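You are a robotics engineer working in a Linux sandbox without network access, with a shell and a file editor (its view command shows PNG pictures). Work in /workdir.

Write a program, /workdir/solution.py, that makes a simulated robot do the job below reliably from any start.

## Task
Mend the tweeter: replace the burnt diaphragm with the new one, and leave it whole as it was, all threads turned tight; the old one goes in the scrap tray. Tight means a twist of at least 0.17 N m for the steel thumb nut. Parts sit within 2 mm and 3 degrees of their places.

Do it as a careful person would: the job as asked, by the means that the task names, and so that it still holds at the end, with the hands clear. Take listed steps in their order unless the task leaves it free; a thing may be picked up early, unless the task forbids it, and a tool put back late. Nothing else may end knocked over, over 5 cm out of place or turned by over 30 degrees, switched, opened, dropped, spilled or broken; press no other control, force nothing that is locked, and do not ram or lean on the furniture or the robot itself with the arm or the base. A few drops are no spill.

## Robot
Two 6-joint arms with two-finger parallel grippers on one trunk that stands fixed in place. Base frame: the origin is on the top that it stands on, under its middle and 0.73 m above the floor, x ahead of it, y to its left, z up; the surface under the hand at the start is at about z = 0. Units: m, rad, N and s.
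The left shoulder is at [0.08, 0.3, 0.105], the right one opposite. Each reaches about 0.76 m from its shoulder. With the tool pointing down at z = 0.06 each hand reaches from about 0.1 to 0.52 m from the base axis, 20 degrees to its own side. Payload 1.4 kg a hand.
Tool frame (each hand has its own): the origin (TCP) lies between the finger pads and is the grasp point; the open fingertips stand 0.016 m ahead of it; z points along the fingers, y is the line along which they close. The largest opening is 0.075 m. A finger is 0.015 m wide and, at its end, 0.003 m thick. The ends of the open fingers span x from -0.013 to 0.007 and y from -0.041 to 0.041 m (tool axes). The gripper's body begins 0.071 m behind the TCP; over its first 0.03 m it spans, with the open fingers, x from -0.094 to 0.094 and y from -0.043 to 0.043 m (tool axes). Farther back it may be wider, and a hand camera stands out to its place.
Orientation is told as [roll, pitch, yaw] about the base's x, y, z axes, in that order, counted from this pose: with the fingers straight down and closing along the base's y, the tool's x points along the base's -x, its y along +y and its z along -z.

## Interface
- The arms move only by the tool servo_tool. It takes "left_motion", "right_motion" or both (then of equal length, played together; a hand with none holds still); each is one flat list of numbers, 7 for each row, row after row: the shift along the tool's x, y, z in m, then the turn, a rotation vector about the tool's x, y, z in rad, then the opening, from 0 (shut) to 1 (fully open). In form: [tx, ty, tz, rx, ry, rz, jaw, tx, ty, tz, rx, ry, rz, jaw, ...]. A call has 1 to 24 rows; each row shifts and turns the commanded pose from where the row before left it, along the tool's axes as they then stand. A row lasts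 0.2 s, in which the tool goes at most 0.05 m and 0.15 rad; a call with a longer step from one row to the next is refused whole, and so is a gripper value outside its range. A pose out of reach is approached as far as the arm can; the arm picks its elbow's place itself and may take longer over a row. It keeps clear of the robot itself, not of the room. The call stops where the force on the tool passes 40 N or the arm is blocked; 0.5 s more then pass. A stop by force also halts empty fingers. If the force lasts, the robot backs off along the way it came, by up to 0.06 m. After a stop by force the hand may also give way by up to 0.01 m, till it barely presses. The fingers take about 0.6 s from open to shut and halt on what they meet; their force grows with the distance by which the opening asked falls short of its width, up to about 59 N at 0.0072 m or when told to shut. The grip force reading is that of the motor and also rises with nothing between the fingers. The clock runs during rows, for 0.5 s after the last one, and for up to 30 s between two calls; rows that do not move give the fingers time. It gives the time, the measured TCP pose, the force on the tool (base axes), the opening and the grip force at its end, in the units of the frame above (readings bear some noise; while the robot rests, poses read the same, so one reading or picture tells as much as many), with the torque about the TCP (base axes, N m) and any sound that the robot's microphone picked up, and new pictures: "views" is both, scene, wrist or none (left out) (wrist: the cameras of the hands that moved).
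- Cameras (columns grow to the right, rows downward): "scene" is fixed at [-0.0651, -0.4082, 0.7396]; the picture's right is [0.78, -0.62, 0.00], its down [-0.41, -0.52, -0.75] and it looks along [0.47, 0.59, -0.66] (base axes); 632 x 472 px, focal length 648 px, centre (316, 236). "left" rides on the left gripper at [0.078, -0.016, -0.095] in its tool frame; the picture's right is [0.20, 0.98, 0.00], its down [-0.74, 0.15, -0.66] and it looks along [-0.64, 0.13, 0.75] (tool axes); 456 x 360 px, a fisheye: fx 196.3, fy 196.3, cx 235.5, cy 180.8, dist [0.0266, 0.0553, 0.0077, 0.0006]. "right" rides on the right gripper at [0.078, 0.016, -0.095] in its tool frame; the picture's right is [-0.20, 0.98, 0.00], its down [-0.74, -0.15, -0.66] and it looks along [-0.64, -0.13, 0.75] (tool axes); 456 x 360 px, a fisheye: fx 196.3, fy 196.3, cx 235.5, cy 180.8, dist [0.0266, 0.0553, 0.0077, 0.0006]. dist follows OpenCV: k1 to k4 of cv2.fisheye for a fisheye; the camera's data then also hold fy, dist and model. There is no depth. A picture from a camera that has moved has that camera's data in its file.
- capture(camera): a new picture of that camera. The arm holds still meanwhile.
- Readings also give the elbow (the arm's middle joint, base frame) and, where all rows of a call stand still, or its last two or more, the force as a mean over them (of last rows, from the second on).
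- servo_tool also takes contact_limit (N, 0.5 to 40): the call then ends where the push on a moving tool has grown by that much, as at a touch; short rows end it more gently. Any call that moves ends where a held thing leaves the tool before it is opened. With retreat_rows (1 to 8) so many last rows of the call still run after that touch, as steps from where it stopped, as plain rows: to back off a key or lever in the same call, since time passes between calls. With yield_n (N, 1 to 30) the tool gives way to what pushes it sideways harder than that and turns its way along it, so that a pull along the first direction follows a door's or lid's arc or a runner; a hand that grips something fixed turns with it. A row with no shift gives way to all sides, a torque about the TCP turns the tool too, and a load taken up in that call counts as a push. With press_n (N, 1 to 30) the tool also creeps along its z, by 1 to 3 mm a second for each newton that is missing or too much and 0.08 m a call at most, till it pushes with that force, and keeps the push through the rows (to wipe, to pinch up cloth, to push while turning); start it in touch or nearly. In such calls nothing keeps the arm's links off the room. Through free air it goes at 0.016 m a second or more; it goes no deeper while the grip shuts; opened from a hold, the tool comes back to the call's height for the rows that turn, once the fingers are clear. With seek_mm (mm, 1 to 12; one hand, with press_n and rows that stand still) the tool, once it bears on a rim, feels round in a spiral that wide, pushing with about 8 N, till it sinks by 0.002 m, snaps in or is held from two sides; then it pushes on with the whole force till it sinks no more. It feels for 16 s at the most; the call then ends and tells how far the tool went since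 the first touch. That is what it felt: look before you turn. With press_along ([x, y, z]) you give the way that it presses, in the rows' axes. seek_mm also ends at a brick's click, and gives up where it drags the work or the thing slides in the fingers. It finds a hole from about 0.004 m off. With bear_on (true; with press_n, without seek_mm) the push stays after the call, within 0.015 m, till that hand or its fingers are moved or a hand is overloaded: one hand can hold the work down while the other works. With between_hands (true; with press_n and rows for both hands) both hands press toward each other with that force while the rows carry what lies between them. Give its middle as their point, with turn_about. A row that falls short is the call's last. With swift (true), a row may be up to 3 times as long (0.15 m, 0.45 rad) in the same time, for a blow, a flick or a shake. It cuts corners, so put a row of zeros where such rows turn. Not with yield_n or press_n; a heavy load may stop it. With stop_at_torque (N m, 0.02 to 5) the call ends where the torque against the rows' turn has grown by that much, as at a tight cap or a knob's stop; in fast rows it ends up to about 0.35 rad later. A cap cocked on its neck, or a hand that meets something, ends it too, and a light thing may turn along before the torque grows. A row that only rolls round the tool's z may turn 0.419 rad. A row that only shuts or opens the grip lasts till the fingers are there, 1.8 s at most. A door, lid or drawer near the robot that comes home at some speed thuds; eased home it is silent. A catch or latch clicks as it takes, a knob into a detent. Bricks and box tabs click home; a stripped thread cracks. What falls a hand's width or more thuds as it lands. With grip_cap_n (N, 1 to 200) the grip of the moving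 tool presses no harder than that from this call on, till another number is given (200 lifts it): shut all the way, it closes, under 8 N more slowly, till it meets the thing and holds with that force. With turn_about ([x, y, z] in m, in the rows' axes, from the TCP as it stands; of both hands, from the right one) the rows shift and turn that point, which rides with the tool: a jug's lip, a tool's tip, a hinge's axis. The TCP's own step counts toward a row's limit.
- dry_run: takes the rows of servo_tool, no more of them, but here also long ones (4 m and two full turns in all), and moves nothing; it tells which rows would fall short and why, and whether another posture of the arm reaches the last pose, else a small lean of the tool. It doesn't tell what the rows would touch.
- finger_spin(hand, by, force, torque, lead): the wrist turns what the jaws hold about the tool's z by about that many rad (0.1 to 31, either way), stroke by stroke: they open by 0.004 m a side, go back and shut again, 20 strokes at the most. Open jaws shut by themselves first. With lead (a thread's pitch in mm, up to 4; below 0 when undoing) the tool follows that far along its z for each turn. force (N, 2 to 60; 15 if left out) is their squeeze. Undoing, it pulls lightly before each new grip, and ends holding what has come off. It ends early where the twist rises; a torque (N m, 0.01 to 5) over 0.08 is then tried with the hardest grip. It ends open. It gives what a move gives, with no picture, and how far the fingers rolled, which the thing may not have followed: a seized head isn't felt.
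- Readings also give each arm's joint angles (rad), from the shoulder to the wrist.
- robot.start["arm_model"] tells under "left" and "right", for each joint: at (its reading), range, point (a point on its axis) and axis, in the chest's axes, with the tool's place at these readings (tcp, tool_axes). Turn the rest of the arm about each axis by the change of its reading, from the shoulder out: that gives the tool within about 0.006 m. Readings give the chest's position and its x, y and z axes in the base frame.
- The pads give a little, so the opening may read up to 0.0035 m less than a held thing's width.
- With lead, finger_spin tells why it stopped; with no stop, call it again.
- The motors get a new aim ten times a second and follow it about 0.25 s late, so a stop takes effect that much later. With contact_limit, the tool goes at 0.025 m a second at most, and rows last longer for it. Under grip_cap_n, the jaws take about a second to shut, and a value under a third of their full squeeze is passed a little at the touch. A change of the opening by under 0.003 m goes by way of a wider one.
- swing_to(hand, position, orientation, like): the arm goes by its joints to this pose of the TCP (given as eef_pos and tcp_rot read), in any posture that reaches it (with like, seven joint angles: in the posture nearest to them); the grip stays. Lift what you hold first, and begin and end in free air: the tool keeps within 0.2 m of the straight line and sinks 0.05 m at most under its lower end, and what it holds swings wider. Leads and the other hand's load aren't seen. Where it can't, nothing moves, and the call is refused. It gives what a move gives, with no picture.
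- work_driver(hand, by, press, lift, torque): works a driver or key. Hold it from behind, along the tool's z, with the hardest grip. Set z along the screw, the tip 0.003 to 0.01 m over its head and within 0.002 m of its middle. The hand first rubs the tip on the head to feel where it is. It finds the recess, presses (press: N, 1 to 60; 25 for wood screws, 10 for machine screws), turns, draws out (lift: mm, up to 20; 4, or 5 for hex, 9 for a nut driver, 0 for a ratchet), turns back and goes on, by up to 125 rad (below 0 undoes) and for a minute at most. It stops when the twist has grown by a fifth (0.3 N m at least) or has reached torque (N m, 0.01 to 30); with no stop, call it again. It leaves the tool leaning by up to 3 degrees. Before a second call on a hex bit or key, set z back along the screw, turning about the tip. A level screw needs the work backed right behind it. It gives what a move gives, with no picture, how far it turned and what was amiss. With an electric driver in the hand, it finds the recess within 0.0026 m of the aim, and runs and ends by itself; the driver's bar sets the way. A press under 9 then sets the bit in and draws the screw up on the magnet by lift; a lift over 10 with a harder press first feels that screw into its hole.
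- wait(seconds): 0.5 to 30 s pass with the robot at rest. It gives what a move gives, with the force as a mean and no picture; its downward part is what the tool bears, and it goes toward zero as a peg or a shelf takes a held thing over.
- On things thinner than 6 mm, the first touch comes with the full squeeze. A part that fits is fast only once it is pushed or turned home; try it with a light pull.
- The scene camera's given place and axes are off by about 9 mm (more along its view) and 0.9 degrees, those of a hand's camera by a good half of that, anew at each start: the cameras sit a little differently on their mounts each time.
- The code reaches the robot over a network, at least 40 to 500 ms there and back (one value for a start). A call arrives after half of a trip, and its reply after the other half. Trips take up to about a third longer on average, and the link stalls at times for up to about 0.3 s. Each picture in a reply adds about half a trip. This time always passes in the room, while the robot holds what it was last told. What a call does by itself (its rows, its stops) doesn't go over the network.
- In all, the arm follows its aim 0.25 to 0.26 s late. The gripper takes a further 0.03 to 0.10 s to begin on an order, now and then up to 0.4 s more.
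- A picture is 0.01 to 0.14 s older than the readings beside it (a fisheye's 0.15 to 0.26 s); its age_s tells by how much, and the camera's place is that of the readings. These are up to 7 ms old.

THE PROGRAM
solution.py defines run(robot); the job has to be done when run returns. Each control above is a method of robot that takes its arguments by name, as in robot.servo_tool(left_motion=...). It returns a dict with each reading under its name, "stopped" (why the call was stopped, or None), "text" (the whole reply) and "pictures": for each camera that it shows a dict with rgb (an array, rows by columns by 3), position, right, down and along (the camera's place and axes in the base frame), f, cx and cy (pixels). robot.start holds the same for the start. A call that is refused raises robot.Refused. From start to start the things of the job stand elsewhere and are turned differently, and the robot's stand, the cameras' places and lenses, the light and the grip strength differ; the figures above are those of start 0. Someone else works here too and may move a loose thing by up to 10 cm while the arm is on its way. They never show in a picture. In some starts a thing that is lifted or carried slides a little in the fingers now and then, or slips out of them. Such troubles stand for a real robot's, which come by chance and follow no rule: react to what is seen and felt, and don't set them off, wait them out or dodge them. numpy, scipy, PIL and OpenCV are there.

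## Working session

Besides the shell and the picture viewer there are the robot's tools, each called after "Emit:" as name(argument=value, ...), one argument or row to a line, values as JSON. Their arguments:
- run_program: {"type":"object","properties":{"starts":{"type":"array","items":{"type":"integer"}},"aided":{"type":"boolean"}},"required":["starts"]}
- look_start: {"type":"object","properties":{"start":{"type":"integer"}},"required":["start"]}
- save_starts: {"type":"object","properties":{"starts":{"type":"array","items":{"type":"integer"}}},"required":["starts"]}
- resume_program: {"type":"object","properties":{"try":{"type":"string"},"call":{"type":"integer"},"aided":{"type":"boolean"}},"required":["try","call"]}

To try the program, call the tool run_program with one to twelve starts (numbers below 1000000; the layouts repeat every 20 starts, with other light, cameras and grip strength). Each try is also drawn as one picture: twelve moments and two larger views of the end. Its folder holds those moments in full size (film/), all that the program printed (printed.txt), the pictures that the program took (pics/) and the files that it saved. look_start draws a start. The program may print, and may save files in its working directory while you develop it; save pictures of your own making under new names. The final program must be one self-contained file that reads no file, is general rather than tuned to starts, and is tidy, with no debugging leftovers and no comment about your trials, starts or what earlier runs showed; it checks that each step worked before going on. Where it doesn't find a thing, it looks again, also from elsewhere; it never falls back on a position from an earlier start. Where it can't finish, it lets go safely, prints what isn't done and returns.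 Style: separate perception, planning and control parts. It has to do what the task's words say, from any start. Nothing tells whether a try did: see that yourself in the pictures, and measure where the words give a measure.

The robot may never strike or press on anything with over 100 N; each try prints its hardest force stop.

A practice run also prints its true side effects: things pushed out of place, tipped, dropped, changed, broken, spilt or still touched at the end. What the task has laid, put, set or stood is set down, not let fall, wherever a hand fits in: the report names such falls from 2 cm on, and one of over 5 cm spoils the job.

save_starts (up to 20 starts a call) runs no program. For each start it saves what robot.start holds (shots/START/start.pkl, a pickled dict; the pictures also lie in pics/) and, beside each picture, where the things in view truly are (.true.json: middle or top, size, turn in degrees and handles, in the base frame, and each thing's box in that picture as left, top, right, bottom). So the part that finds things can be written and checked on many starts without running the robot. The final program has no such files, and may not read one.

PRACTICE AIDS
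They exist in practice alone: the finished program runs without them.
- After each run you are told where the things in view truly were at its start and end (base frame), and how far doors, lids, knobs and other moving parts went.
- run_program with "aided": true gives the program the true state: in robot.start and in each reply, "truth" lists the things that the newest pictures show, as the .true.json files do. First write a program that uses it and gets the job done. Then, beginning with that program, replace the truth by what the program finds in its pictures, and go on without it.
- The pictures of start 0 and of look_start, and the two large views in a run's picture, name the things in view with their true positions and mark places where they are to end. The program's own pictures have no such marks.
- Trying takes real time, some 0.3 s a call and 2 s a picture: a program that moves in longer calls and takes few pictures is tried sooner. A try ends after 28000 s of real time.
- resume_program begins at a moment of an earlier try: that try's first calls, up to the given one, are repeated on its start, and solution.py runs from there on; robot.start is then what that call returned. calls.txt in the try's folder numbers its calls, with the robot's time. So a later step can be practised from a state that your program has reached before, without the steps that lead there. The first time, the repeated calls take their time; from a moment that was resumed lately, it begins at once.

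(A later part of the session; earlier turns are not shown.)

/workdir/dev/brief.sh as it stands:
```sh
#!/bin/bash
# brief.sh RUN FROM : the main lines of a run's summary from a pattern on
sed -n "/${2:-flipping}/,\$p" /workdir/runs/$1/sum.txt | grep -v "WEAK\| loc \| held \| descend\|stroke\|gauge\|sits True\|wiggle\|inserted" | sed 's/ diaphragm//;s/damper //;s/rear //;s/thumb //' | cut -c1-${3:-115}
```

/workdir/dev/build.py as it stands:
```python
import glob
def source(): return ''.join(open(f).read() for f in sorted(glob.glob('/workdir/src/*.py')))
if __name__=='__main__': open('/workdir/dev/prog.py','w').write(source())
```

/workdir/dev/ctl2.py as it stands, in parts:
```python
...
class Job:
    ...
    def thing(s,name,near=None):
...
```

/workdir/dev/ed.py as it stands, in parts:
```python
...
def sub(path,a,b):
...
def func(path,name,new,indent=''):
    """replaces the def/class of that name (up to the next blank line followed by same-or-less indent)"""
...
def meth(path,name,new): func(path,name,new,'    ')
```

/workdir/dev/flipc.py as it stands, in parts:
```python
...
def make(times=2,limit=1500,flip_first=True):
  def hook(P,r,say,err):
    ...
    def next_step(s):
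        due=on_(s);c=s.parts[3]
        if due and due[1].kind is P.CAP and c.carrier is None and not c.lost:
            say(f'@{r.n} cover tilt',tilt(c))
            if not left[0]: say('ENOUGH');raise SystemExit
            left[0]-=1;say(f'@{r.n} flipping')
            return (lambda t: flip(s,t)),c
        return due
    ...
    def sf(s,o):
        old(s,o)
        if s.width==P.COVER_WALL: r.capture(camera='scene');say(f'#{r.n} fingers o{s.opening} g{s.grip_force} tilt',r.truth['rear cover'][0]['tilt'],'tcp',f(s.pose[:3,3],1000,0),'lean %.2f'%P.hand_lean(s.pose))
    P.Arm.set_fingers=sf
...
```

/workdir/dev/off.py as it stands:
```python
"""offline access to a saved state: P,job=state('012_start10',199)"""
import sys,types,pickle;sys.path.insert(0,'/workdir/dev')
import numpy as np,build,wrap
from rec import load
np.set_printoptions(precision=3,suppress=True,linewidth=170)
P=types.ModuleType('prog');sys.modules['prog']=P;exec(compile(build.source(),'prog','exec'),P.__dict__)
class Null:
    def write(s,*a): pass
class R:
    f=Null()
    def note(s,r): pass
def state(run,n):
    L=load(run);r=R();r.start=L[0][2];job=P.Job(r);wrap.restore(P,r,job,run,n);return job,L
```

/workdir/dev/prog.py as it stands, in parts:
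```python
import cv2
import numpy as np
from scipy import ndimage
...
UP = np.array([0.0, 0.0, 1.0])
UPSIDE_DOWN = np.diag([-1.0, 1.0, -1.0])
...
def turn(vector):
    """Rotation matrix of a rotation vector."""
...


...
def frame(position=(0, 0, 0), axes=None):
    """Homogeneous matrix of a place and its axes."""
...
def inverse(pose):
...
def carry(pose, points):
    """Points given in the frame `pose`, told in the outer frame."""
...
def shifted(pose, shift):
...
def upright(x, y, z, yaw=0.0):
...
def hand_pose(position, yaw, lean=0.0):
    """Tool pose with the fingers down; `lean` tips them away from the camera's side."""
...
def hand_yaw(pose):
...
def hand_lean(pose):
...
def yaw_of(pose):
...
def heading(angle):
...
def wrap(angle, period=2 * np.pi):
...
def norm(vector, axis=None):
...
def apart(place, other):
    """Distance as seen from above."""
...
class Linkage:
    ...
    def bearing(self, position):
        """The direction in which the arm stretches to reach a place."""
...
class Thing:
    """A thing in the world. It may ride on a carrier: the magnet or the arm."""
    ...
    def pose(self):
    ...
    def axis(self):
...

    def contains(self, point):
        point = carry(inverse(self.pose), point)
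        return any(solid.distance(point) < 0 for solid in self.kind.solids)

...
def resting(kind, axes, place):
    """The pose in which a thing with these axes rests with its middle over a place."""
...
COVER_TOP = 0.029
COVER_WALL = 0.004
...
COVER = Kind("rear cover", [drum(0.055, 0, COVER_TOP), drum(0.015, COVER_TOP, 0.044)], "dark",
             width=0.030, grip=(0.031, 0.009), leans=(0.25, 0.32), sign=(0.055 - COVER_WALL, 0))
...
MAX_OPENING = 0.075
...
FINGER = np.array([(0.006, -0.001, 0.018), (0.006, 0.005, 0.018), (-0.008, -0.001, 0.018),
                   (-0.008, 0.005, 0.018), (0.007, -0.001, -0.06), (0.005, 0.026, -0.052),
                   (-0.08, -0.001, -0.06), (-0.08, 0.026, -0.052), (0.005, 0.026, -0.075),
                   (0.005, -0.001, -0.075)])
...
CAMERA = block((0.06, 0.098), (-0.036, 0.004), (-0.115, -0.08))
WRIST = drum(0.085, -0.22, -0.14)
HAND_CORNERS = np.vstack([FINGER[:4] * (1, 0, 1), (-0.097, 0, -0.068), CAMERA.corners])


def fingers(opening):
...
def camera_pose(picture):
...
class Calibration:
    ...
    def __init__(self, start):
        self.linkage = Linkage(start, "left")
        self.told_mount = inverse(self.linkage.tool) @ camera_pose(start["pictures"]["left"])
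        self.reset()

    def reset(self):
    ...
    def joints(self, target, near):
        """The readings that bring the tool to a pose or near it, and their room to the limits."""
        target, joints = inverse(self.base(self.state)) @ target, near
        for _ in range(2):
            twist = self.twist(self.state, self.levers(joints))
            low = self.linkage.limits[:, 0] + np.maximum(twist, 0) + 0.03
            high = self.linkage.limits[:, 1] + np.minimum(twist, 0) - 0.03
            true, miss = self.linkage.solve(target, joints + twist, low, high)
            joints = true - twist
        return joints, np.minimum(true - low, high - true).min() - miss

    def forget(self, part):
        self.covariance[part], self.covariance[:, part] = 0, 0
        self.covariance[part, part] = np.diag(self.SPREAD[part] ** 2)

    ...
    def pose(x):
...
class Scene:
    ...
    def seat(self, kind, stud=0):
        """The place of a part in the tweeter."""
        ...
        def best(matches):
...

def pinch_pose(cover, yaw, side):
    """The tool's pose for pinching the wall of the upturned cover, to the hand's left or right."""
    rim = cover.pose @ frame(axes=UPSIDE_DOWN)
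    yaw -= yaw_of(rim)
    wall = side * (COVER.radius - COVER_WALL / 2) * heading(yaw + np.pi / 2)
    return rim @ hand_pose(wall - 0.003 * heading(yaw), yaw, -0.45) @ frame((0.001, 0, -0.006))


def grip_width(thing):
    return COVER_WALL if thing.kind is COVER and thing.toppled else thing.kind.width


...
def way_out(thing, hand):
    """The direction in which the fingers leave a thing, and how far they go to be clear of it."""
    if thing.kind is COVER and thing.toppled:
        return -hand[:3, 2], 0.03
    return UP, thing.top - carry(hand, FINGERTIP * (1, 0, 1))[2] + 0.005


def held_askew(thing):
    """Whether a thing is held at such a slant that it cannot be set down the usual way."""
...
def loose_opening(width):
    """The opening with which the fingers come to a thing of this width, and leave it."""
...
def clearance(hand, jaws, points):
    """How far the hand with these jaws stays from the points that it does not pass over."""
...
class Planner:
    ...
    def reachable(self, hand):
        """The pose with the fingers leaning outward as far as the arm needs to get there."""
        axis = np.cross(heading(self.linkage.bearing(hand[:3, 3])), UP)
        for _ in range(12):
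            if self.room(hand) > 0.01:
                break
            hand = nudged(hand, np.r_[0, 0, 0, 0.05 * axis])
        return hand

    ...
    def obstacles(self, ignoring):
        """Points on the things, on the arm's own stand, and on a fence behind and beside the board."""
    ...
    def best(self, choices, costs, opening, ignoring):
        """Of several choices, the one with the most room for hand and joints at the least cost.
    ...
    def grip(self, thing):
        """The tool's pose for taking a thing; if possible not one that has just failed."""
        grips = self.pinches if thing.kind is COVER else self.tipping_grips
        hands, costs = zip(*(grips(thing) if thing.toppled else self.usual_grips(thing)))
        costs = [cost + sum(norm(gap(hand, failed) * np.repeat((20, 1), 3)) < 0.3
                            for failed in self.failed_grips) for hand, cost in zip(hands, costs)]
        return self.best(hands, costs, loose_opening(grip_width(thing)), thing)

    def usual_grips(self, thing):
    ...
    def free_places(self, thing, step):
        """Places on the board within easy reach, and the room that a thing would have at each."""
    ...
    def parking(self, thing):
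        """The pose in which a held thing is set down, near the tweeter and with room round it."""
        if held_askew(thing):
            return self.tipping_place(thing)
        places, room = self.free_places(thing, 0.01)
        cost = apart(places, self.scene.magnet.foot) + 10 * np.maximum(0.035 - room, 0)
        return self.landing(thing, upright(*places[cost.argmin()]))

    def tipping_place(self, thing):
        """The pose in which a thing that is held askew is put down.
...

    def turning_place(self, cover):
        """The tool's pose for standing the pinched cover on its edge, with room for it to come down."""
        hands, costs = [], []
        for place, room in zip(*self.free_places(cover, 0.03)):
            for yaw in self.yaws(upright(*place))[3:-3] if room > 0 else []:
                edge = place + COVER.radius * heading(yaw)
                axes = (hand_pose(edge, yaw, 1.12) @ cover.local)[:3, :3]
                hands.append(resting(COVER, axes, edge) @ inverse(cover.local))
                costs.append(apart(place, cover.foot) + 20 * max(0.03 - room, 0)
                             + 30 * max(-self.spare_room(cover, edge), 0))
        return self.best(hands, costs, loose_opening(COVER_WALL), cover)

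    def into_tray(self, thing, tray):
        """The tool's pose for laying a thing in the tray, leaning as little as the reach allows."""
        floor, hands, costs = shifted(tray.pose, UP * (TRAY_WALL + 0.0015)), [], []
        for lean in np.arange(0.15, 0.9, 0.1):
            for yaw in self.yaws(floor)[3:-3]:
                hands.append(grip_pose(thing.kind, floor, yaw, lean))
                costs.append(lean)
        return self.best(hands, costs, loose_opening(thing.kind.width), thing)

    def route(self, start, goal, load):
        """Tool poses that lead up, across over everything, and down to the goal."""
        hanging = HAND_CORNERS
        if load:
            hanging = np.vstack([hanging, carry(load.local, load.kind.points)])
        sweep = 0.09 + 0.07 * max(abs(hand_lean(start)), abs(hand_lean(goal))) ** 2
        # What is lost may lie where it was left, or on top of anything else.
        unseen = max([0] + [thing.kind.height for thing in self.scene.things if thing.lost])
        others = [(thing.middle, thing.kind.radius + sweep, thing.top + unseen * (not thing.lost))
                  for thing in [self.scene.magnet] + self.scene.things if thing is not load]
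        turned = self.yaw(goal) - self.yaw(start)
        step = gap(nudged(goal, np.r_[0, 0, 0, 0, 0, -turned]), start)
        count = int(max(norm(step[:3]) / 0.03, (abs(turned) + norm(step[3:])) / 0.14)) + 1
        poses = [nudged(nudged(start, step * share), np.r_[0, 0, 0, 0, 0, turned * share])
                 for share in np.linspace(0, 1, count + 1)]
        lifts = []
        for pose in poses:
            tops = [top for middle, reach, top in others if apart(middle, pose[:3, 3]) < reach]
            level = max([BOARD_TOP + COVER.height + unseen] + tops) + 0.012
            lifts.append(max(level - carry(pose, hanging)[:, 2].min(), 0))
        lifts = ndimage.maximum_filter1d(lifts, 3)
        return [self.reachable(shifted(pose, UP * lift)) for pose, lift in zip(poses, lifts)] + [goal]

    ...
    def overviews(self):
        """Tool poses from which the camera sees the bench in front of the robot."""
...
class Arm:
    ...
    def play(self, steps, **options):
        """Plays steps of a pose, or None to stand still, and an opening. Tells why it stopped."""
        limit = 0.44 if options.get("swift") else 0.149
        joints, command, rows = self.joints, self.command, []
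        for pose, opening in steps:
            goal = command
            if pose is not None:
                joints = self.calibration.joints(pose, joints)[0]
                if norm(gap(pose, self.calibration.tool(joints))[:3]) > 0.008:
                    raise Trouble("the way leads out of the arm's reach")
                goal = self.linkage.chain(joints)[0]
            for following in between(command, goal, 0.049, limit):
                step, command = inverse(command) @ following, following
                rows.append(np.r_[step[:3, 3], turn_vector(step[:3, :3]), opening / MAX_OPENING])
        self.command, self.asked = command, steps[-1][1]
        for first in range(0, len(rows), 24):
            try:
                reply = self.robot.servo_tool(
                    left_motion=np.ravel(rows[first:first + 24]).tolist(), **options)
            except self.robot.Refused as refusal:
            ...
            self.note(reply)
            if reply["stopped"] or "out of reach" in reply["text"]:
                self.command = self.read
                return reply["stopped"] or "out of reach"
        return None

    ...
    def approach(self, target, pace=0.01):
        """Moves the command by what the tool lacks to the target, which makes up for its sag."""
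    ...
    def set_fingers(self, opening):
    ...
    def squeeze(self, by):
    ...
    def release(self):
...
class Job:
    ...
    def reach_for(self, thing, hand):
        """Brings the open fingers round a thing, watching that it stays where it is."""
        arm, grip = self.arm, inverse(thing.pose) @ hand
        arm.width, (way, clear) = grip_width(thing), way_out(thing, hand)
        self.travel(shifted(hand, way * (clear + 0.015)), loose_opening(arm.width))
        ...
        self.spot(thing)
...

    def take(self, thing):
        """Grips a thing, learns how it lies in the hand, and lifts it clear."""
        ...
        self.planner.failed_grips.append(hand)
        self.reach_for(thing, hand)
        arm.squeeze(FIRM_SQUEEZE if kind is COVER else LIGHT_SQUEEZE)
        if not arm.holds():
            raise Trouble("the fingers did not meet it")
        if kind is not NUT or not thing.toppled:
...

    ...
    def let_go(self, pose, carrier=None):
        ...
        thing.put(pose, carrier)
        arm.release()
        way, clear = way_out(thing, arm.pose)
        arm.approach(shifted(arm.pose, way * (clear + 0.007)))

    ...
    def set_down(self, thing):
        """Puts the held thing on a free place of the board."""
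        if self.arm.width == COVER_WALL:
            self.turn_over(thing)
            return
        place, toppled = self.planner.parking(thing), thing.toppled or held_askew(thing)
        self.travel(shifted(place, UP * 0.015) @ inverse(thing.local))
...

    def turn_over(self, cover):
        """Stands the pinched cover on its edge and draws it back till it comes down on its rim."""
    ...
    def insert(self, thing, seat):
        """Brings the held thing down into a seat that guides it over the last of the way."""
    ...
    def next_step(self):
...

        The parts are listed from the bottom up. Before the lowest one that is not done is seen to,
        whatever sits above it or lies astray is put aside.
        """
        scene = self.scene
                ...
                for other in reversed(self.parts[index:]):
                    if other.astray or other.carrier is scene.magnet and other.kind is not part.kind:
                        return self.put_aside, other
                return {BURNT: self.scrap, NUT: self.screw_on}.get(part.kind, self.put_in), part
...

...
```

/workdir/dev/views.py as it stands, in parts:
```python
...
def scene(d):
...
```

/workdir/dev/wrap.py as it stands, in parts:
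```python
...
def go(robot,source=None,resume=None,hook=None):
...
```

View /workdir/v/leaf.png

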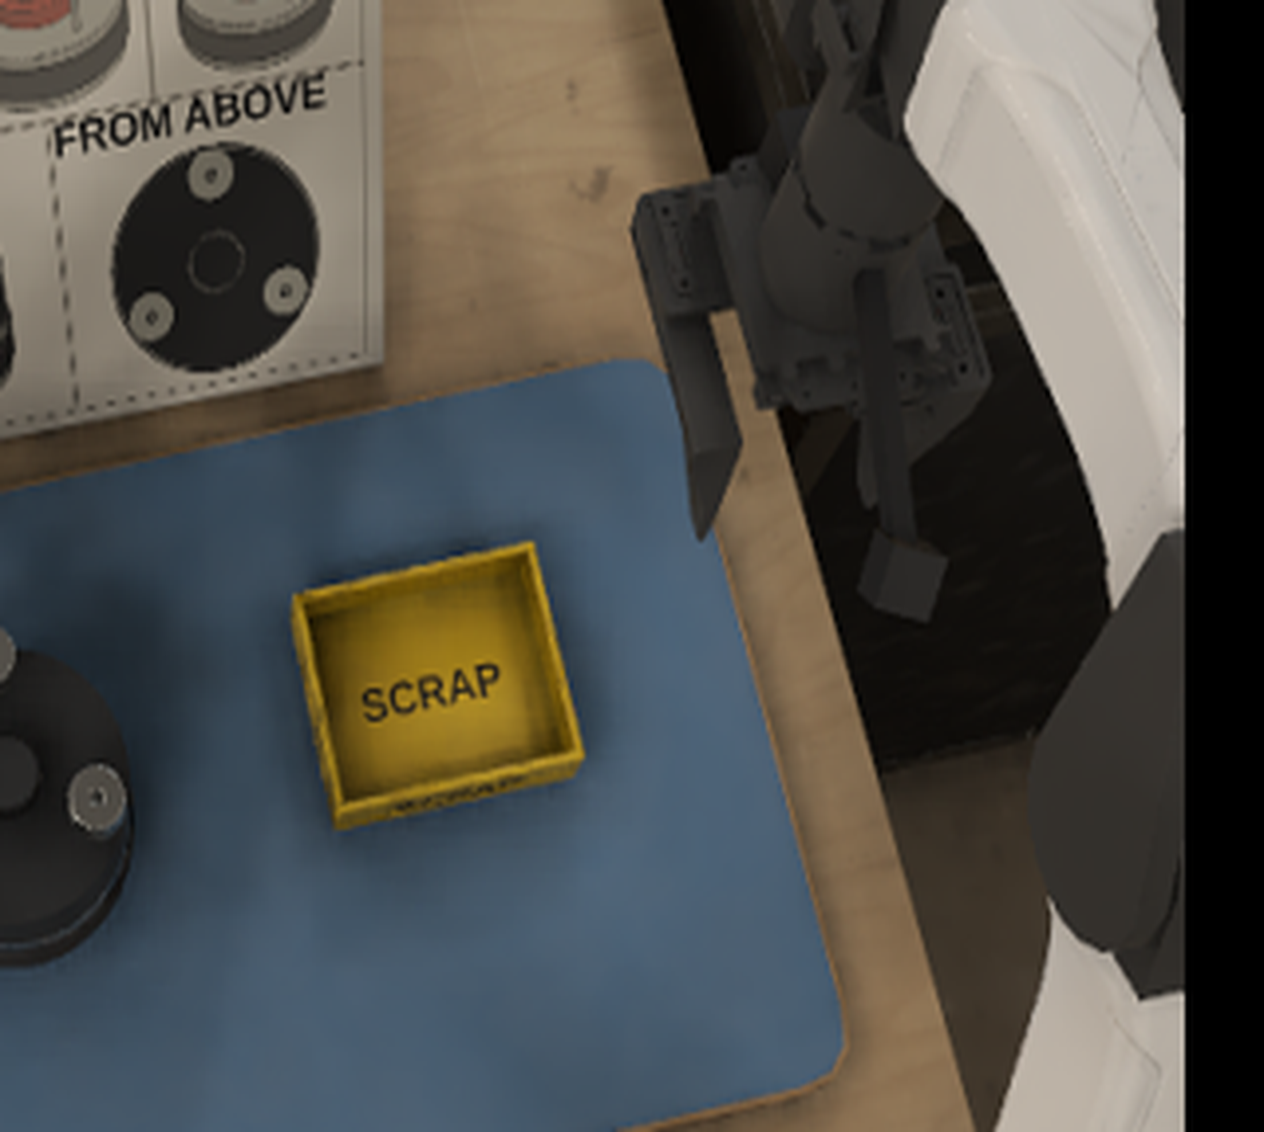

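```bash
cd /workdir && cat > /tmp/e8.py <<'EOF'
import sys; sys.path.insert(0,'/workdir/dev')
from ed import *
sub(B,'''HAND_CORNERS = np.vstack([FINGER[:4] * (1, 0, 1), (-0.097, 0, -0.068), CAMERA.corners])
''','''HAND_CORNERS = np.vstack([CAMERA.corners] + [
    (x, y, z) for x, z in ((0.006, 0.018), (-0.008, 0.018), (-0.097, -0.068)) for y in (-0.043, 0.043)])
''')
func(D,'pinch_pose','''
def wall_grip_pose(cover, yaw, lean, side):
    """The tool's pose for pinching the wall of the upturned cover, to the hand's left or right."""
    rim = cover.pose @ frame(axes=UPSIDE_DOWN)
    yaw -= yaw_of(rim)
    wall = side * (COVER.radius - COVER_WALL / 2) * heading(yaw + np.pi / 2)
    return rim @ hand_pose(wall, yaw, lean) @ frame((0.001, 0, -0.005))


def low_hand(direction, side):
    """A tool pose with the fingers pointing low along a direction, one above the other."""
    tilt = turn(1.08 * np.cross(heading(direction), UP))
    return frame(axes=tilt) @ hand_pose((0, 0, 0), direction + side * np.pi / 2)


def edge_grip_pose(cover, direction, side):
    """The tool's pose for bringing one finger under the edge of the upturned cover, and one over it."""
    hand, inward = low_hand(direction, side), np.cross(np.cross(cover.axis, heading(direction)), cover.axis)
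    edge = carry(cover.pose, UP * COVER_TOP) - COVER.radius * inward / norm(inward)
    over = np.sign(hand[2, 1]) * (loose_opening(COVER_TOP) / 2 - 0.0035)
    return shifted(hand, edge) @ frame((0.001, over, -0.001))


def between_pads(hand):
    """The pose of the upturned cover when it lies along the pads of a low hand."""
    upper = np.sign(hand[2, 1])
    return hand @ frame((0, upper * COVER_TOP / 2, COVER.radius), turn((upper * np.pi / 2, 0, 0)))


def is_low(hand):
    return abs(hand[2, 1]) > 0.7
''')
func(D,'grip_width','''
def grip_width(thing, hand):
    if thing.kind is COVER and thing.toppled:
        return COVER_TOP if is_low(hand) else COVER_WALL
    return thing.kind.width
''')
sub(D,'''    if thing.kind is COVER and thing.toppled:
        return -hand[:3, 2], 0.03
''','''    if is_low(hand) or thing.kind is COVER and thing.toppled:
        return -hand[:3, 2], 0.03
''')
meth(D,'pinches','''
    def upturned_grips(self, cover):
        """Tool poses for taking the upturned cover: by its edge to turn it, or by its wall to move it."""
        yaws, ground = self.yaws(cover.pose), self.scene.ground(cover.middle)
        edges = [edge_grip_pose(cover, yaw, side) for yaw in yaws[2:-2] for side in (1, -1)]
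        walls = [(wall_grip_pose(cover, yaw, lean, side), lean)
                 for yaw in yaws for lean in (0.1, 0.45) for side in (1, -1)]
        return ([(hand, 0.0) for hand in edges if hand[2, 3] > ground + 0.028]
                + [(hand, 2 + lean + 3 * abs(hand[2, 1])) for hand, lean in walls])
''')
sub(D,'grips = self.pinches if','grips = self.upturned_grips if')
sub(D,'''        return self.best(hands, costs, loose_opening(grip_width(thing)), thing)
''','''        return self.best(hands, costs, loose_opening(thing.kind.width), thing)
''')
meth(D,'turning_place','''
    def turning_place(self, cover):
        """The pose in which the cover that was found upturned is put down.

        Held by its edge, it is turned over. Held by its wall, it goes where that can be done next.
        """
        hand, to_hand = cover.carrier.pose, inverse(cover.local)
        by_edge, choices, costs = abs(cover.local[1, 2]) > 0.7, [], []
        for place, room in zip(*self.free_places(cover, 0.03)):
            for yaw in self.yaws(upright(*place))[3:-3] if room > 0.005 else []:
                for side in (1, -1):
                    if by_edge:
                        axes = (low_hand(yaw, side) @ cover.local)[:3, :3]
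                    else:
                        axes = turn(UP * (yaw - hand_yaw(hand) + yaw_of(cover.pose @ frame(axes=UPSIDE_DOWN)))) @ UPSIDE_DOWN
                    put = Thing(COVER, resting(COVER, axes, place))
                    if by_edge and put.toppled:
                        continue
                    choices.append([put.pose @ to_hand] + [edge_grip_pose(put, yaw, side)] * put.toppled)
                    costs.append(apart(place, cover.foot) + 20 * max(0.03 - room, 0))
        return self.best(choices, costs, loose_opening(COVER_TOP), cover) @ cover.local
''')
sub(D,'''        if held_askew(thing):
            return self.tipping_place(thing)
''','''        if held_askew(thing):
            return self.turning_place(thing) if thing.kind is COVER else self.tipping_place(thing)
''')
sub(D,'''        sweep = 0.09 + 0.07 * max(abs(hand_lean(start)), abs(hand_lean(goal))) ** 2
''','''        sweep = 0.09 + 0.15 * (1 + max(start[2, 2], goal[2, 2]))
''')
meth(F,'turn_over','XXXX')
sub(F,'XXXX\n\n','')
sub(F,'''        if self.arm.width == COVER_WALL:
            self.turn_over(thing)
            return
''','')
sub(F,'grip_width(thing), way_out','grip_width(thing, hand), way_out')
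sub(F,'''        self.reach_for(thing, hand)
        arm.squeeze(''','''        self.reach_for(thing, hand)
        if is_low(hand):
            self.raise_edge(thing)
        arm.squeeze(''')
sub(F,'''    def take(self, thing):''','''    def raise_edge(self, cover):
        """Raises the cover's edge on the lower finger till the cover lies along the pads."""
        arm = self.arm
        cover.put(between_pads(arm.pose))
        lift = self.scene.ground(cover.middle) - cover.bottom
        arm.approach(shifted(arm.pose, lift * (UP + 0.3 * arm.pose[:3, 2] * (1, 1, 0))), pace=0.005)
        cover.put(between_pads(arm.pose))

    def take(self, thing):''')
sub(F,'''        arm.release()
        way, clear = way_out(thing, arm.pose)
''','''        arm.set_fingers(MAX_OPENING) if is_low(arm.pose) else arm.release()
        way, clear = way_out(thing, arm.pose)
''')
EOF
python3 /tmp/e8.py && python3 dev/build.py && cat > dev/t_cov.py <<'EOF'
import sys,time;sys.path.insert(0,'/workdir/dev')
from off import *
def show(pl,h,t,op):
    j=pl.linkage.home.copy();j[0]=pl.linkage.bearing(h[:3,3]);j=pl.calibration.joints(h,j)[0]
    return '(%3.0f,%3.0f,%3.0f) d%5.2f %s c%3.0f r%2.0f j%s'%(*(h[:3,3]*1000),np.arctan2(h[1,2],h[0,2]),'LOW' if P.is_low(h) else 'top',1000*P.clearance(h,P.fingers(op),pl.obstacles(t)),100*pl.room(h),j[3:].round(1))
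def chain(job,t):
    pl=job.planner;a=job.arm
    for i in range(3):
        t0=time.time();h=pl.grip(t);o=show(pl,h,t,0.041);R0=pl.route(pl.overviews()[0],P.shifted(h,-0.045*h[:3,2]),None)
        if P.is_low(h): t.put(P.between_pads(h));h=P.shifted(h,P.UP*(0.011-t.bottom));t.put(P.between_pads(h))
        a.pose=h;t.put(t.pose,a)
        p=pl.parking(t);h2=p@P.inverse(t.local);R=pl.route(P.shifted(h,P.UP*0.014),P.shifted(h2,P.UP*0.015),t);t.put(p)
        print('    ',o,'->',show(pl,h2,t,0.041),'az%5.2f'%t.axis[2],'route r%2.0f r%2.0f n%d z%.0f'%(100*min(pl.room(x) for x in R0),100*min(pl.room(x) for x in R),len(R),1000*max(x[2,3] for x in R)),'%.1fs'%(time.time()-t0))
        if t.axis[2]>0.8: break
for run,n in (('021_start96',169),('021_start82',158)):
  for tilt in (0,0.38,-0.38):
   for place in ((0.3,0.2),(0.27,-0.04),(0.45,0.3)):
    job,L=state(run,n);t=job.scene.things[0]
    for o in job.scene.things:
        if o is not t and o.carrier is None and P.apart(o.foot,place)<o.kind.radius+0.055: o.put(P.upright(0.46,0.12+0.03*np.random.rand(),0.011))
    t.put(P.resting(P.COVER,P.turn((0,tilt,0))@P.UPSIDE_DOWN,np.r_[place,0.011]));t.lost=False;print(run,tilt,place);del L
    try: chain(job,t)
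    except P.Trouble as e: print('   TROUBLE',e)
EOF
timeout 560 python3 dev/t_cov.py
```

```text
021_start96 0 (0.3, 0.2)Traceback (most recent call last):
  File "/workdir/dev/t_cov.py", line 22, in <module>
    try: chain(job,t)
         ~~~~~^^^^^^^
  File "/workdir/dev/t_cov.py", line 12, in chain
    p=pl.parking(t);h2=p@P.inverse(t.local);R=pl.route(P.shifted(h,P.UP*0.014),P.shifted(h2,P.UP*0.015),t);t.put(p)
  File "prog", line 1426, in parking
  File "prog", line 1489, in turning_place
TypeError: can't multiply sequence by non-int of type 'numpy.bool'
```

```bash
cd /workdir && cat > /tmp/e9.py <<'EOF'
import sys; sys.path.insert(0,'/workdir/dev')
from ed import *
meth(D,'turning_place','''
    def turning_place(self, cover):
        """The pose in which the cover that was found upturned is put down.

        Held by its edge, it is turned over. Held by its wall, it goes where that can be done next.
        """
        by_edge, to_hand = abs(cover.local[1, 2]) > 0.7, inverse(cover.local)
        lean, choices, costs = hand_lean(frame(axes=UPSIDE_DOWN) @ to_hand), [], []
        for place, room in zip(*self.free_places(cover, 0.03)):
            for yaw, side in product(self.yaws(upright(*place))[3:-3] if room > 0.005 else [], (1, -1)):
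                hand = low_hand(yaw, side) if by_edge else hand_pose(place, yaw, lean)
                put = Thing(COVER, resting(COVER, (hand @ cover.local)[:3, :3], place))
                if not (by_edge and put.toppled):
                    sequel = [] if by_edge else [edge_grip_pose(put, yaw, side)]
                    choices.append([put.pose @ to_hand] + sequel)
                    costs.append(apart(place, cover.foot) + 20 * max(0.03 - room, 0))
        return self.best(choices, costs, loose_opening(COVER_TOP), cover) @ cover.local
''')
sub(D,'''        if held_askew(thing):
            return self.turning_place(thing) if thing.kind is COVER else self.tipping_place(thing)
''','''        if thing.kind is COVER and thing.local[2, 2] > -0.3:
            return self.turning_place(thing)
        if held_askew(thing):
            return self.tipping_place(thing)
''')
sub(A,'import cv2\n','from itertools import product\n\nimport cv2\n')
EOF
python3 /tmp/e9.py && python3 dev/build.py && timeout 560 python3 dev/t_cov.py
```

```text
021_start96 0 (0.3, 0.2)
     (311,252, 60) d-0.24 top c 52 r44 j[ 1.1  1.6 -0. ] -> (225,254, 60) d 0.55 top c 39 r42 j[1.1 1.6 0.8] az-1.00 route r13 r19 n8 z116 1.0s
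     (212,186, 41) d 0.55 LOW c 14 r47 j[1.  2.6 0.4] -> (351,287, 76) d-0.24 LOW c -6 r22 j[-0.3  1.1  1.3] az 0.88 route r-0 r 1 n35 z210 1.7s
021_start96 0 (0.27, -0.04)
     (222,-40, 41) d 0.02 LOW c 74 r45 j[ 0.7  2.6 -0.2] -> (215, -5, 76) d-0.50 LOW c 28 r 7 j[-0.3  2.2  2. ] az 0.88 route r11 r 1 n37 z210 1.2s
021_start96 0 (0.45, 0.3)
     (423,254, 60) d-0.50 top c 36 r26 j[ 1.2  1.5 -0.3] -> (416,193, 60) d 0.29 top c 37 r24 j[1.3 1.6 0.6] az-1.00 route r 9 r 3 n8 z148 0.4s
     (400,297, 60) d 0.02 top c 69 r33 j[1.2 1.6 0.1] -> (387,295, 60) d 0.29 top c 61 r35 j[1.2 1.6 0.3] az-1.00 route r13 r11 n4 z116 0.4s
     (400,297, 60) d 0.02 top c 69 r33 j[1.2 1.6 0.1] -> (387,295, 60) d 0.29 top c 61 r35 j[1.2 1.6 0.3] az-1.00 route r13 r11 n4 z116 0.4s
021_start96 0.38 (0.3, 0.2)
     (255,186, 66) d 0.29 LOW c  5 r46 j[ 0.4  2.6 -0.3] -> (351,287, 76) d-0.24 LOW c -6 r22 j[-0.3  1.1  1.3] az 0.88 route r13 r 1 n37 z210 1.4s
021_start96 0.38 (0.27, -0.04)
     (223,-40, 67) d 0.02 LOW c 79 r45 j[ 0.7  2.6 -0.2] -> (215, -5, 76) d-0.50 LOW c 28 r 7 j[-0.3  2.2  2. ] az 0.88 route r11 r 1 n37 z210 1.2s
021_start96 0.38 (0.45, 0.3)
     (405,286, 66) d 0.29 LOW c 10 r48 j[-0.4  2.2 -1.2] -> (351,287, 76) d-0.24 LOW c -6 r22 j[-0.3  1.1  1.3] az 0.88 route r13 r 1 n37 z210 0.7s
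021_start96 -0.38 (0.3, 0.2)
     (287,253, 62) d 0.01 top c 25 r71 j[0.7 1.7 0.3] -> (225,254, 60) d 0.55 top c 39 r42 j[1.1 1.6 0.8] az-1.00 route r13 r19 n9 z118 0.9s
     (212,186, 41) d 0.55 LOW c 14 r47 j[1.  2.6 0.4] -> (351,287, 76) d-0.24 LOW c -6 r22 j[-0.3  1.1  1.3] az 0.88 route r-0 r 1 n35 z210 1.7s
021_start96 -0.38 (0.27, -0.04)
     (257, 13, 62) d 0.01 top c 33 r61 j[0.9 2.  1. ] -> (258, 23, 60) d 0.02 top c 23 r32 j[1.2 1.6 0.9] az-1.00 route r13 r 3 n5 z150 0.4s
     (213,-30, 41) d 0.02 LOW c 73 r44 j[ 0.7  2.6 -0.2] -> (215, -5, 76) d-0.50 LOW c 28 r 7 j[-0.3  2.2  2. ] az 0.88 route r10 r 2 n37 z210 1.2s
021_start96 -0.38 (0.45, 0.3)
     (437,353, 62) d 0.01 top c 16 r82 j[ 0.7  1.5 -0.1] -> (387,295, 60) d 0.29 top c 61 r35 j[1.2 1.6 0.3] az-1.00 route r13 r13 n7 z118 0.4s
     (400,297, 60) d 0.02 top c 69 r33 j[1.2 1.6 0.1] -> (387,295, 60) d 0.29 top c 61 r35 j[1.2 1.6 0.3] az-1.00 route r13 r11 n4 z116 0.4s
     (400,297, 60) d 0.02 top c 69 r33 j[1.2 1.6 0.1] -> (387,295, 60) d 0.29 top c 61 r35 j[1.2 1.6 0.3] az-1.00 route r13 r11 n4 z116 0.4s
021_start82 0 (0.3, 0.2)
     (254,187, 41) d 0.30 LOW c 11 r42 j[ 0.4  2.6 -0.2] -> (221,379, 76) d-0.75 LOW c-20 r24 j[ 1.3  0.6 -0.5] az 0.88 route r14 r-0 n33 z208 0.8s
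021_start82 0 (0.27, -0.04)
     (222,-41, 41) d 0.04 LOW c 73 r44 j[ 0.7  2.6 -0.1] -> (227,-21, 76) d-0.49 LOW c 40 r 0 j[-0.3  2.2  2. ] az 0.88 route r11 r 0 n37 z210 1.1s
021_start82 0 (0.45, 0.3)
     (437,249, 60) d-0.23 top c 36 r31 j[ 1.2  1.6 -0.1] -> (290,178, 60) d 0.56 top c 37 r45 j[1.1 1.7 1. ] az-1.00 route r14 r 5 n8 z148 0.3s
     (230,190, 41) d 0.82 LOW c  9 r28 j[1.2 2.5 0.7] -> (221,379, 76) d-0.75 LOW c-20 r24 j[ 1.3  0.6 -0.5] az 0.88 route r-0 r-0 n29 z205 1.2s
021_start82 0.38 (0.3, 0.2)
     (255,186, 66) d 0.30 LOW c 11 r45 j[ 0.5  2.6 -0.2] -> (221,379, 76) d-0.75 LOW c-20 r24 j[ 1.3  0.6 -0.5] az 0.88 route r14 r-0 n33 z208 0.8s
021_start82 0.38 (0.27, -0.04)
     (223,-41, 67) d 0.04 LOW c 80 r44 j[ 0.8  2.6 -0.1] -> (227,-21, 76) d-0.49 LOW c 40 r 0 j[-0.3  2.2  2. ] az 0.88 route r12 r 0 n37 z210 1.2s
021_start82 0.38 (0.45, 0.3)
     (405,286, 66) d 0.30 LOW c 10 r40 j[-0.4  2.2 -1.2] -> (221,379, 76) d-0.75 LOW c-20 r24 j[ 1.3  0.6 -0.5] az 0.88 route r14 r-0 n33 z181 0.7s
021_start82 -0.38 (0.3, 0.2)
     (287,253, 62) d 0.01 top c 24 r65 j[0.7 1.7 0.3] -> (234,268, 60) d 0.56 top c 38 r45 j[1.1 1.6 0.7] az-1.00 route r14 r22 n9 z118 0.3s
     (230,190, 41) d 0.82 LOW c  9 r28 j[1.2 2.5 0.7] -> (221,379, 76) d-0.75 LOW c-20 r24 j[ 1.3  0.6 -0.5] az 0.88 route r-0 r-0 n29 z205 1.3s
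021_start82 -0.38 (0.27, -0.04)
     (257, 13, 62) d 0.01 top c 41 r65 j[0.9 2.  1. ] -> (270,  7, 60) d 0.04 top c 24 r36 j[1.1 1.6 0.9] az-1.00 route r14 r 7 n5 z150 0.3s
     (226,-47, 41) d 0.04 LOW c 73 r44 j[ 0.7  2.6 -0.1] -> (227,-21, 76) d-0.49 LOW c 40 r 0 j[-0.3  2.2  2. ] az 0.88 route r11 r 0 n37 z210 1.2s
021_start82 -0.38 (0.45, 0.3)
     (440,247, 63) d 0.01 top c 59 r86 j[0.6 1.6 0.2] -> (290,178, 60) d 0.56 top c 37 r45 j[1.1 1.7 1. ] az-1.00 route r14 r10 n9 z151 0.3s
     (230,190, 41) d 0.82 LOW c  9 r28 j[1.2 2.5 0.7] -> (221,379, 76) d-0.75 LOW c-20 r24 j[ 1.3  0.6 -0.5] az 0.88 route r-0 r-0 n29 z205 1.2s
```

```bash
cd /workdir && cat > /tmp/e10.py <<'EOF'
import sys; sys.path.insert(0,'/workdir/dev')
from ed import *
meth(D,'turning_place','''
    def turning_place(self, cover):
        """The pose in which the cover that was found upturned is put down.

        Held by its edge, it is turned over if there is room. Else it goes where that can be done next.
        """
        by_edge, to_hand = abs(cover.local[1, 2]) > 0.7, inverse(cover.local)
        lean, choices, costs = hand_lean(frame(axes=UPSIDE_DOWN) @ to_hand), [], []
        for place, room in zip(*self.free_places(cover, 0.025)):
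            for yaw, side in product(self.yaws(upright(*place))[2:-2] if room > 0.005 else [], (1, -1)):
                hand = low_hand(yaw, side) if by_edge else hand_pose(place, yaw, lean)
                put = Thing(COVER, resting(COVER, (hand @ cover.local)[:3, :3], place))
                sequel = [] if by_edge else [edge_grip_pose(put, yaw, side)]
                choices.append([put.pose @ to_hand] + sequel)
                costs.append(2 * put.toppled + apart(place, cover.foot) + 20 * max(0.03 - room, 0))
        return self.best(choices, costs, loose_opening(COVER_TOP), cover) @ cover.local
''')
sub(D,'''            if self.room(hand) > 0.01:
                break
''','''            if self.room(hand) > 0.01 or hand[2, 2] > -0.6:
                break
''')
sub(C,'''        self.told_mount = inverse(self.linkage.tool) @ camera_pose(start["pictures"]["left"])
''','''        self.told_mount = inverse(self.linkage.tool) @ camera_pose(start["pictures"]["left"])
        self.margins = np.full(6, 0.03)
''')
sub(C,'np.maximum(twist, 0) + 0.03','np.maximum(twist, 0) + self.margins')
sub(C,'np.minimum(twist, 0) - 0.03','np.minimum(twist, 0) - self.margins')
sub(C,'''    def forget(self, part):''','''    def spare_wrist(self):
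        """Keeps the wrist's joints farther from their ends from now on."""
        self.margins[3:] = min(self.margins[3] + 0.05, 0.25)

    def forget(self, part):''')
sub(E,'''            if reply["stopped"] or "out of reach" in reply["text"]:
                self.command = self.read
                return reply["stopped"] or "out of reach"
''','''            if reply["stopped"]:
                self.command = self.read
                return reply["stopped"]
            if "out of reach" in reply["text"]:
                self.command = self.read
                self.calibration.spare_wrist()
                return "out of reach"
''')
sub(F,'''        The parts are listed from the bottom up. Before the lowest one that is not done is seen to,
        whatever sits above it or lies astray is put aside.
''','''        The parts are listed from the bottom up. Before the lowest one that is not done is seen to,
        whatever sits above it, or lies astray by it or by the tweeter, is put aside.
''')
sub(F,'''                    if other.astray or other.carrier is scene.magnet and other.kind is not part.kind:
''','''                    above = other.carrier is scene.magnet and other.kind is not part.kind
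                    if above or other.astray and (other.adjoins(part) or other.adjoins(scene.magnet)):
''')
sub(B,'''    def contains(self, point):''','''    def adjoins(self, other):
        return apart(self.middle, other.middle) < self.kind.radius + other.kind.radius + 0.025

    def contains(self, point):''')
EOF
python3 /tmp/e10.py && python3 dev/build.py && python3 - <<'EOF'
s=open('/workdir/dev/t_cov.py').read()
s=s.replace("t=job.scene.things[0]\n","t=job.scene.things[0];job.scene.things[6].put(job.scene.seat(P.NEW),job.scene.magnet)\n").replace("for tilt in (0,0.38,-0.38)","for tilt in (0,-0.38)").replace("print(run,tilt,place);","")
open('/workdir/dev/t_cov.py','w').write(s)
EOF
timeout 560 python3 dev/t_cov.py
```

```text
     (311,252, 60) d-0.24 top c 52 r44 j[ 1.1  1.6 -0. ] -> (410,346, 60) d 0.29 top c 19 r30 j[1.2 1.6 0.2] az-1.00 route r13 r 8 n7 z116 1.6s
     (380,283, 41) d 0.29 LOW c 17 r37 j[-0.5  2.2 -1.1] -> (379,205, 76) d 0.29 LOW c 16 r 2 j[-0.2  2.2  2. ] az 0.88 route r13 r 2 n40 z210 2.5s
     (222,-40, 41) d 0.02 LOW c 74 r45 j[ 0.7  2.6 -0.2] -> (215,-10, 76) d-0.50 LOW c 33 r 6 j[-0.3  2.2  2. ] az 0.88 route r11 r-0 n37 z210 2.1s
     (404,287, 41) d 0.29 LOW c 24 r44 j[-0.5  2.2 -1.2] -> (379,205, 76) d 0.29 LOW c 16 r 2 j[-0.2  2.2  2. ] az 0.88 route r13 r 1 n40 z210 2.4s
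     (287,253, 62) d 0.01 top c 25 r71 j[0.7 1.7 0.3] -> (410,346, 60) d 0.29 top c 19 r30 j[1.2 1.6 0.2] az-1.00 route r13 r 8 n8 z118 1.5s
     (380,283, 41) d 0.29 LOW c 17 r37 j[-0.5  2.2 -1.1] -> (379,205, 76) d 0.29 LOW c 16 r 2 j[-0.2  2.2  2. ] az 0.88 route r13 r 2 n40 z210 2.5s
     (257, 13, 62) d 0.01 top c 33 r61 j[0.9 2.  1. ] -> (258, 18, 60) d 0.02 top c 22 r31 j[1.2 1.6 0.9] az-1.00 route r13 r 2 n5 z150 1.9s
     (213,-35, 41) d 0.02 LOW c 75 r44 j[ 0.7  2.6 -0.2] -> (215,-10, 76) d-0.50 LOW c 33 r 6 j[-0.3  2.2  2. ] az 0.88 route r10 r-0 n37 z210 2.0s
     (437,353, 62) d 0.01 top c 16 r82 j[ 0.7  1.5 -0.1] -> (410,346, 60) d 0.29 top c 19 r30 j[1.2 1.6 0.2] az-1.00 route r13 r 8 n7 z118 1.6s
     (380,283, 41) d 0.29 LOW c 17 r37 j[-0.5  2.2 -1.1] -> (379,205, 76) d 0.29 LOW c 16 r 2 j[-0.2  2.2  2. ] az 0.88 route r13 r 2 n40 z210 2.5s
     (254,187, 41) d 0.30 LOW c 11 r42 j[ 0.4  2.6 -0.2] -> (389,215, 76) d 0.30 LOW c 12 r 4 j[-0.3  2.2  2. ] az 0.88 route r14 r 1 n40 z210 2.6s
     (222,-41, 41) d 0.04 LOW c 73 r44 j[ 0.7  2.6 -0.1] -> (246, -7, 76) d-1.01 LOW c  7 r29 j[-0.5  1.3  1.5] az 0.88 route r11 r 2 n33 z210 2.9s
     (404,287, 41) d 0.30 LOW c 17 r36 j[-0.5  2.2 -1.2] -> (389,215, 76) d 0.30 LOW c 12 r 4 j[-0.3  2.2  2. ] az 0.88 route r14 r 2 n40 z210 2.4s
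     (287,253, 62) d 0.01 top c 24 r65 j[0.7 1.7 0.3] -> (223,284, 60) d 0.82 top c 30 r42 j[1.1 1.6 0.8] az-1.00 route r14 r19 n11 z118 1.9s
     (229,215, 41) d 0.82 LOW c 10 r36 j[1.1 2.6 0.6] -> (389,215, 76) d 0.30 LOW c 12 r 4 j[-0.3  2.2  2. ] az 0.88 route r-1 r-1 n37 z210 2.8s
     (257, 13, 62) d 0.01 top c 41 r65 j[0.9 2.  1. ] -> (270,  2, 60) d 0.04 top c 23 r35 j[1.2 1.6 0.9] az-1.00 route r14 r 6 n5 z150 1.9s
     (226,-52, 41) d 0.04 LOW c 75 r44 j[ 0.7  2.6 -0.1] -> (389,215, 76) d 0.30 LOW c 12 r 4 j[-0.3  2.2  2. ] az 0.88 route r10 r-0 n42 z210 3.0s
     (440,247, 63) d 0.01 top c 59 r86 j[0.6 1.6 0.2] -> (437,259, 60) d 0.56 top c 35 r31 j[1.2 1.6 0.7] az-1.00 route r14 r 8 n9 z119 1.8s
     (369,280, 41) d 0.56 LOW c 12 r46 j[-0.2  2.5 -0.8] -> (389,215, 76) d 0.30 LOW c 12 r 4 j[-0.3  2.2  2. ] az 0.88 route r14 r 3 n38 z210 2.4s
```

```bash
cd /workdir && python3 - <<'EOF'
s=open('/workdir/dev/flipc.py').read()
s=s.replace("due[1].kind is P.CAP and c.carrier is None and not c.lost","due[0].__name__=='put_in' and due[1] is c and c.carrier is None")
s=s.replace("if s.width==P.COVER_WALL:","if s.width in (P.COVER_WALL,P.COVER_TOP):")
open('/workdir/dev/flipc.py','w').write(s)
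EOF
cat > solution.py <<'EOF'
import sys; sys.path.insert(0,'/workdir/dev'); import wrap,flipc
def run(robot): wrap.go(robot,hook=flipc.make(2,1000))
EOF
cd /tmp && python3 /workdir/dev/fake.py | tail -2
```

```text
The tweeter is mended.
356 679.1000000000166 10.648568868637085
```

Emit:
run_program(
  starts=[96],
  aided=true,
)

```text
start 96: the program ran to its end; ended at 627 s after 356 calls; force stops 0; side effects: none; picture: runs/023_start96/film.png
truly, at the start (base frame, m): new diaphragm middle [0.313, 0.242, 0.02], turned 100.0 degrees; rear cover middle [0.367, 0.065, 0.069], turned -90.0 degrees; steel thumb nut middle [0.41, 0.065, 0.089], turned -90.0 degrees; steel thumb nut middle [0.346, 0.102, 0.089], turned -90.0 degrees; steel thumb nut middle [0.346, 0.028, 0.089], turned -90.0 degrees; scrap tray top [0.387, -0.145, 0.015], turned -90.0 degrees; scrap tray middle [0.387, -0.145, 0.023], turned -90.0 degrees; horn tweeter magnet middle [0.367, 0.065, 0.049], turned -90.0 degrees; repair board middle [0.357, 0.065, 0.006], turned -90.0 degrees; flight case left latch middle [0.488, -0.617, -0.015], turned to 0.0 degrees (shut 0.0, open 70.0); tweeter leaflet middle [0.651, 0.005, 0.133], turned -93.0 degrees
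truly, at the end (base frame, m): new diaphragm middle [0.367, 0.065, 0.056], turned 83.0 degrees; yellow damper cap middle [0.368, 0.065, 0.065], turned -90.0 degrees; rear cover middle [0.434, 0.184, 0.033], turned 176.0 degrees; steel thumb nut middle [0.252, 0.019, 0.024], turned -164.0 degrees; steel thumb nut middle [0.296, -0.031, 0.024], turned -95.0 degrees; steel thumb nut middle [0.255, 0.11, 0.024], turned -1.0 degrees; burnt diaphragm middle [0.385, -0.146, 0.024], turned -117.0 degrees; scrap tray top [0.387, -0.145, 0.015], turned -90.0 degrees; horn tweeter magnet middle [0.367, 0.065, 0.049], turned -90.0 degrees; repair board middle [0.357, 0.065, 0.006], turned -90.0 degrees; scrap tray middle [0.387, -0.145, 0.023], turned -90.0 degrees; tweeter leaflet middle [0.651, 0.005, 0.133], turned -93.0 degrees; flight case left latch middle [0.488, -0.617, -0.015], turned to 0.0 degrees (shut 0.0, open 70.0)
truly, parts that move: flight case left latch turns from 0 (shut) to 70 (open) degrees: 0 at the start, 0 to 0 on the way, 0 at the end; cable reeler crank turns from 0 (shut) to 360 (open) degrees: 0 at the start, 0 to 0 on the way, 0 at the end
new diaphragm: the new diaphragm is not where it was
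rear cover: the arm was stopped on its way
```

```bash
cd /workdir && dev/brief.sh 023_start96 flipping 130 | head -60
```

```text
@242 flipping
#257 press -1.5 -0.7 -5.3 e[-0.4 -0.9 0.1] z29 TILT111 dy-29.1
#260 STOP out of reach
!! #260 cover: the arm was stopped on its way 
#268 ident cover guess 355 320 11 0.93 axis -0.00 -0.00 -1.00 e[-0.5 0.7 -0.3] z11 TILT180 dy-51.5
== #268 t476 put_in cap at 356 86 59
== #270 t483 put_aside cover at 344 322 55
#281 fingers o0.0292 g51.6 tilt 154 tcp 313 296 74 lean -0.03
#283 taken o0.0292 g51.1 yaw-0.78 lean-0.05 e[-8.3 -1.8 -1.5] z1 TILT153 dy-33.5
#288 press 4.1 0.1 2.3 e[-5.1 -3.3 3.4] z2 TILT29 dy-27.3
#290 fingers o0.0752 g0.5 tilt 16 tcp 387 220 75 lean 0.03
#297 ident cover guess 426 205 11 1.06 axis 0.00 0.00 1.00 e[0.8 0.6 -0.4] z11 dy-0.5
@297 cover tilt 0
@298 flipping
#314 press -3.0 2.5 -0.6 e[0.4 -1.4 -2.8] z44 TILT111 dy-41.1
@318 FLIPPED cover 180
#324 ident cover guess 375 313 11 0.91 axis -0.00 -0.00 -1.00 e[0.2 0.9 -0.2] z11 TILT180 dy-35.2
== #324 t571 put_aside cover at 362 308 55
#339 fingers o0.0295 g51.0 tilt 156 tcp 327 289 71 lean -0.04
#341 taken o0.0295 g51.5 yaw-1.07 lean-0.09 e[-8.1 -0.0 -2.9] z1 TILT155 dy-33.4
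#346 press 2.6 0.2 5.8 e[-3.5 -3.0 5.8] z1 TILT32 dy-29.4
#348 fingers o0.0747 g0.3 tilt 16 tcp 385 220 76 lean -0.00
#355 ident cover guess 422 206 11 1.09 axis 0.00 0.00 1.00 e[0.7 -0.0 -0.2] z11 dy0.2
@355 cover tilt 0
ENOUGH
END #356 t625 cpu30
```

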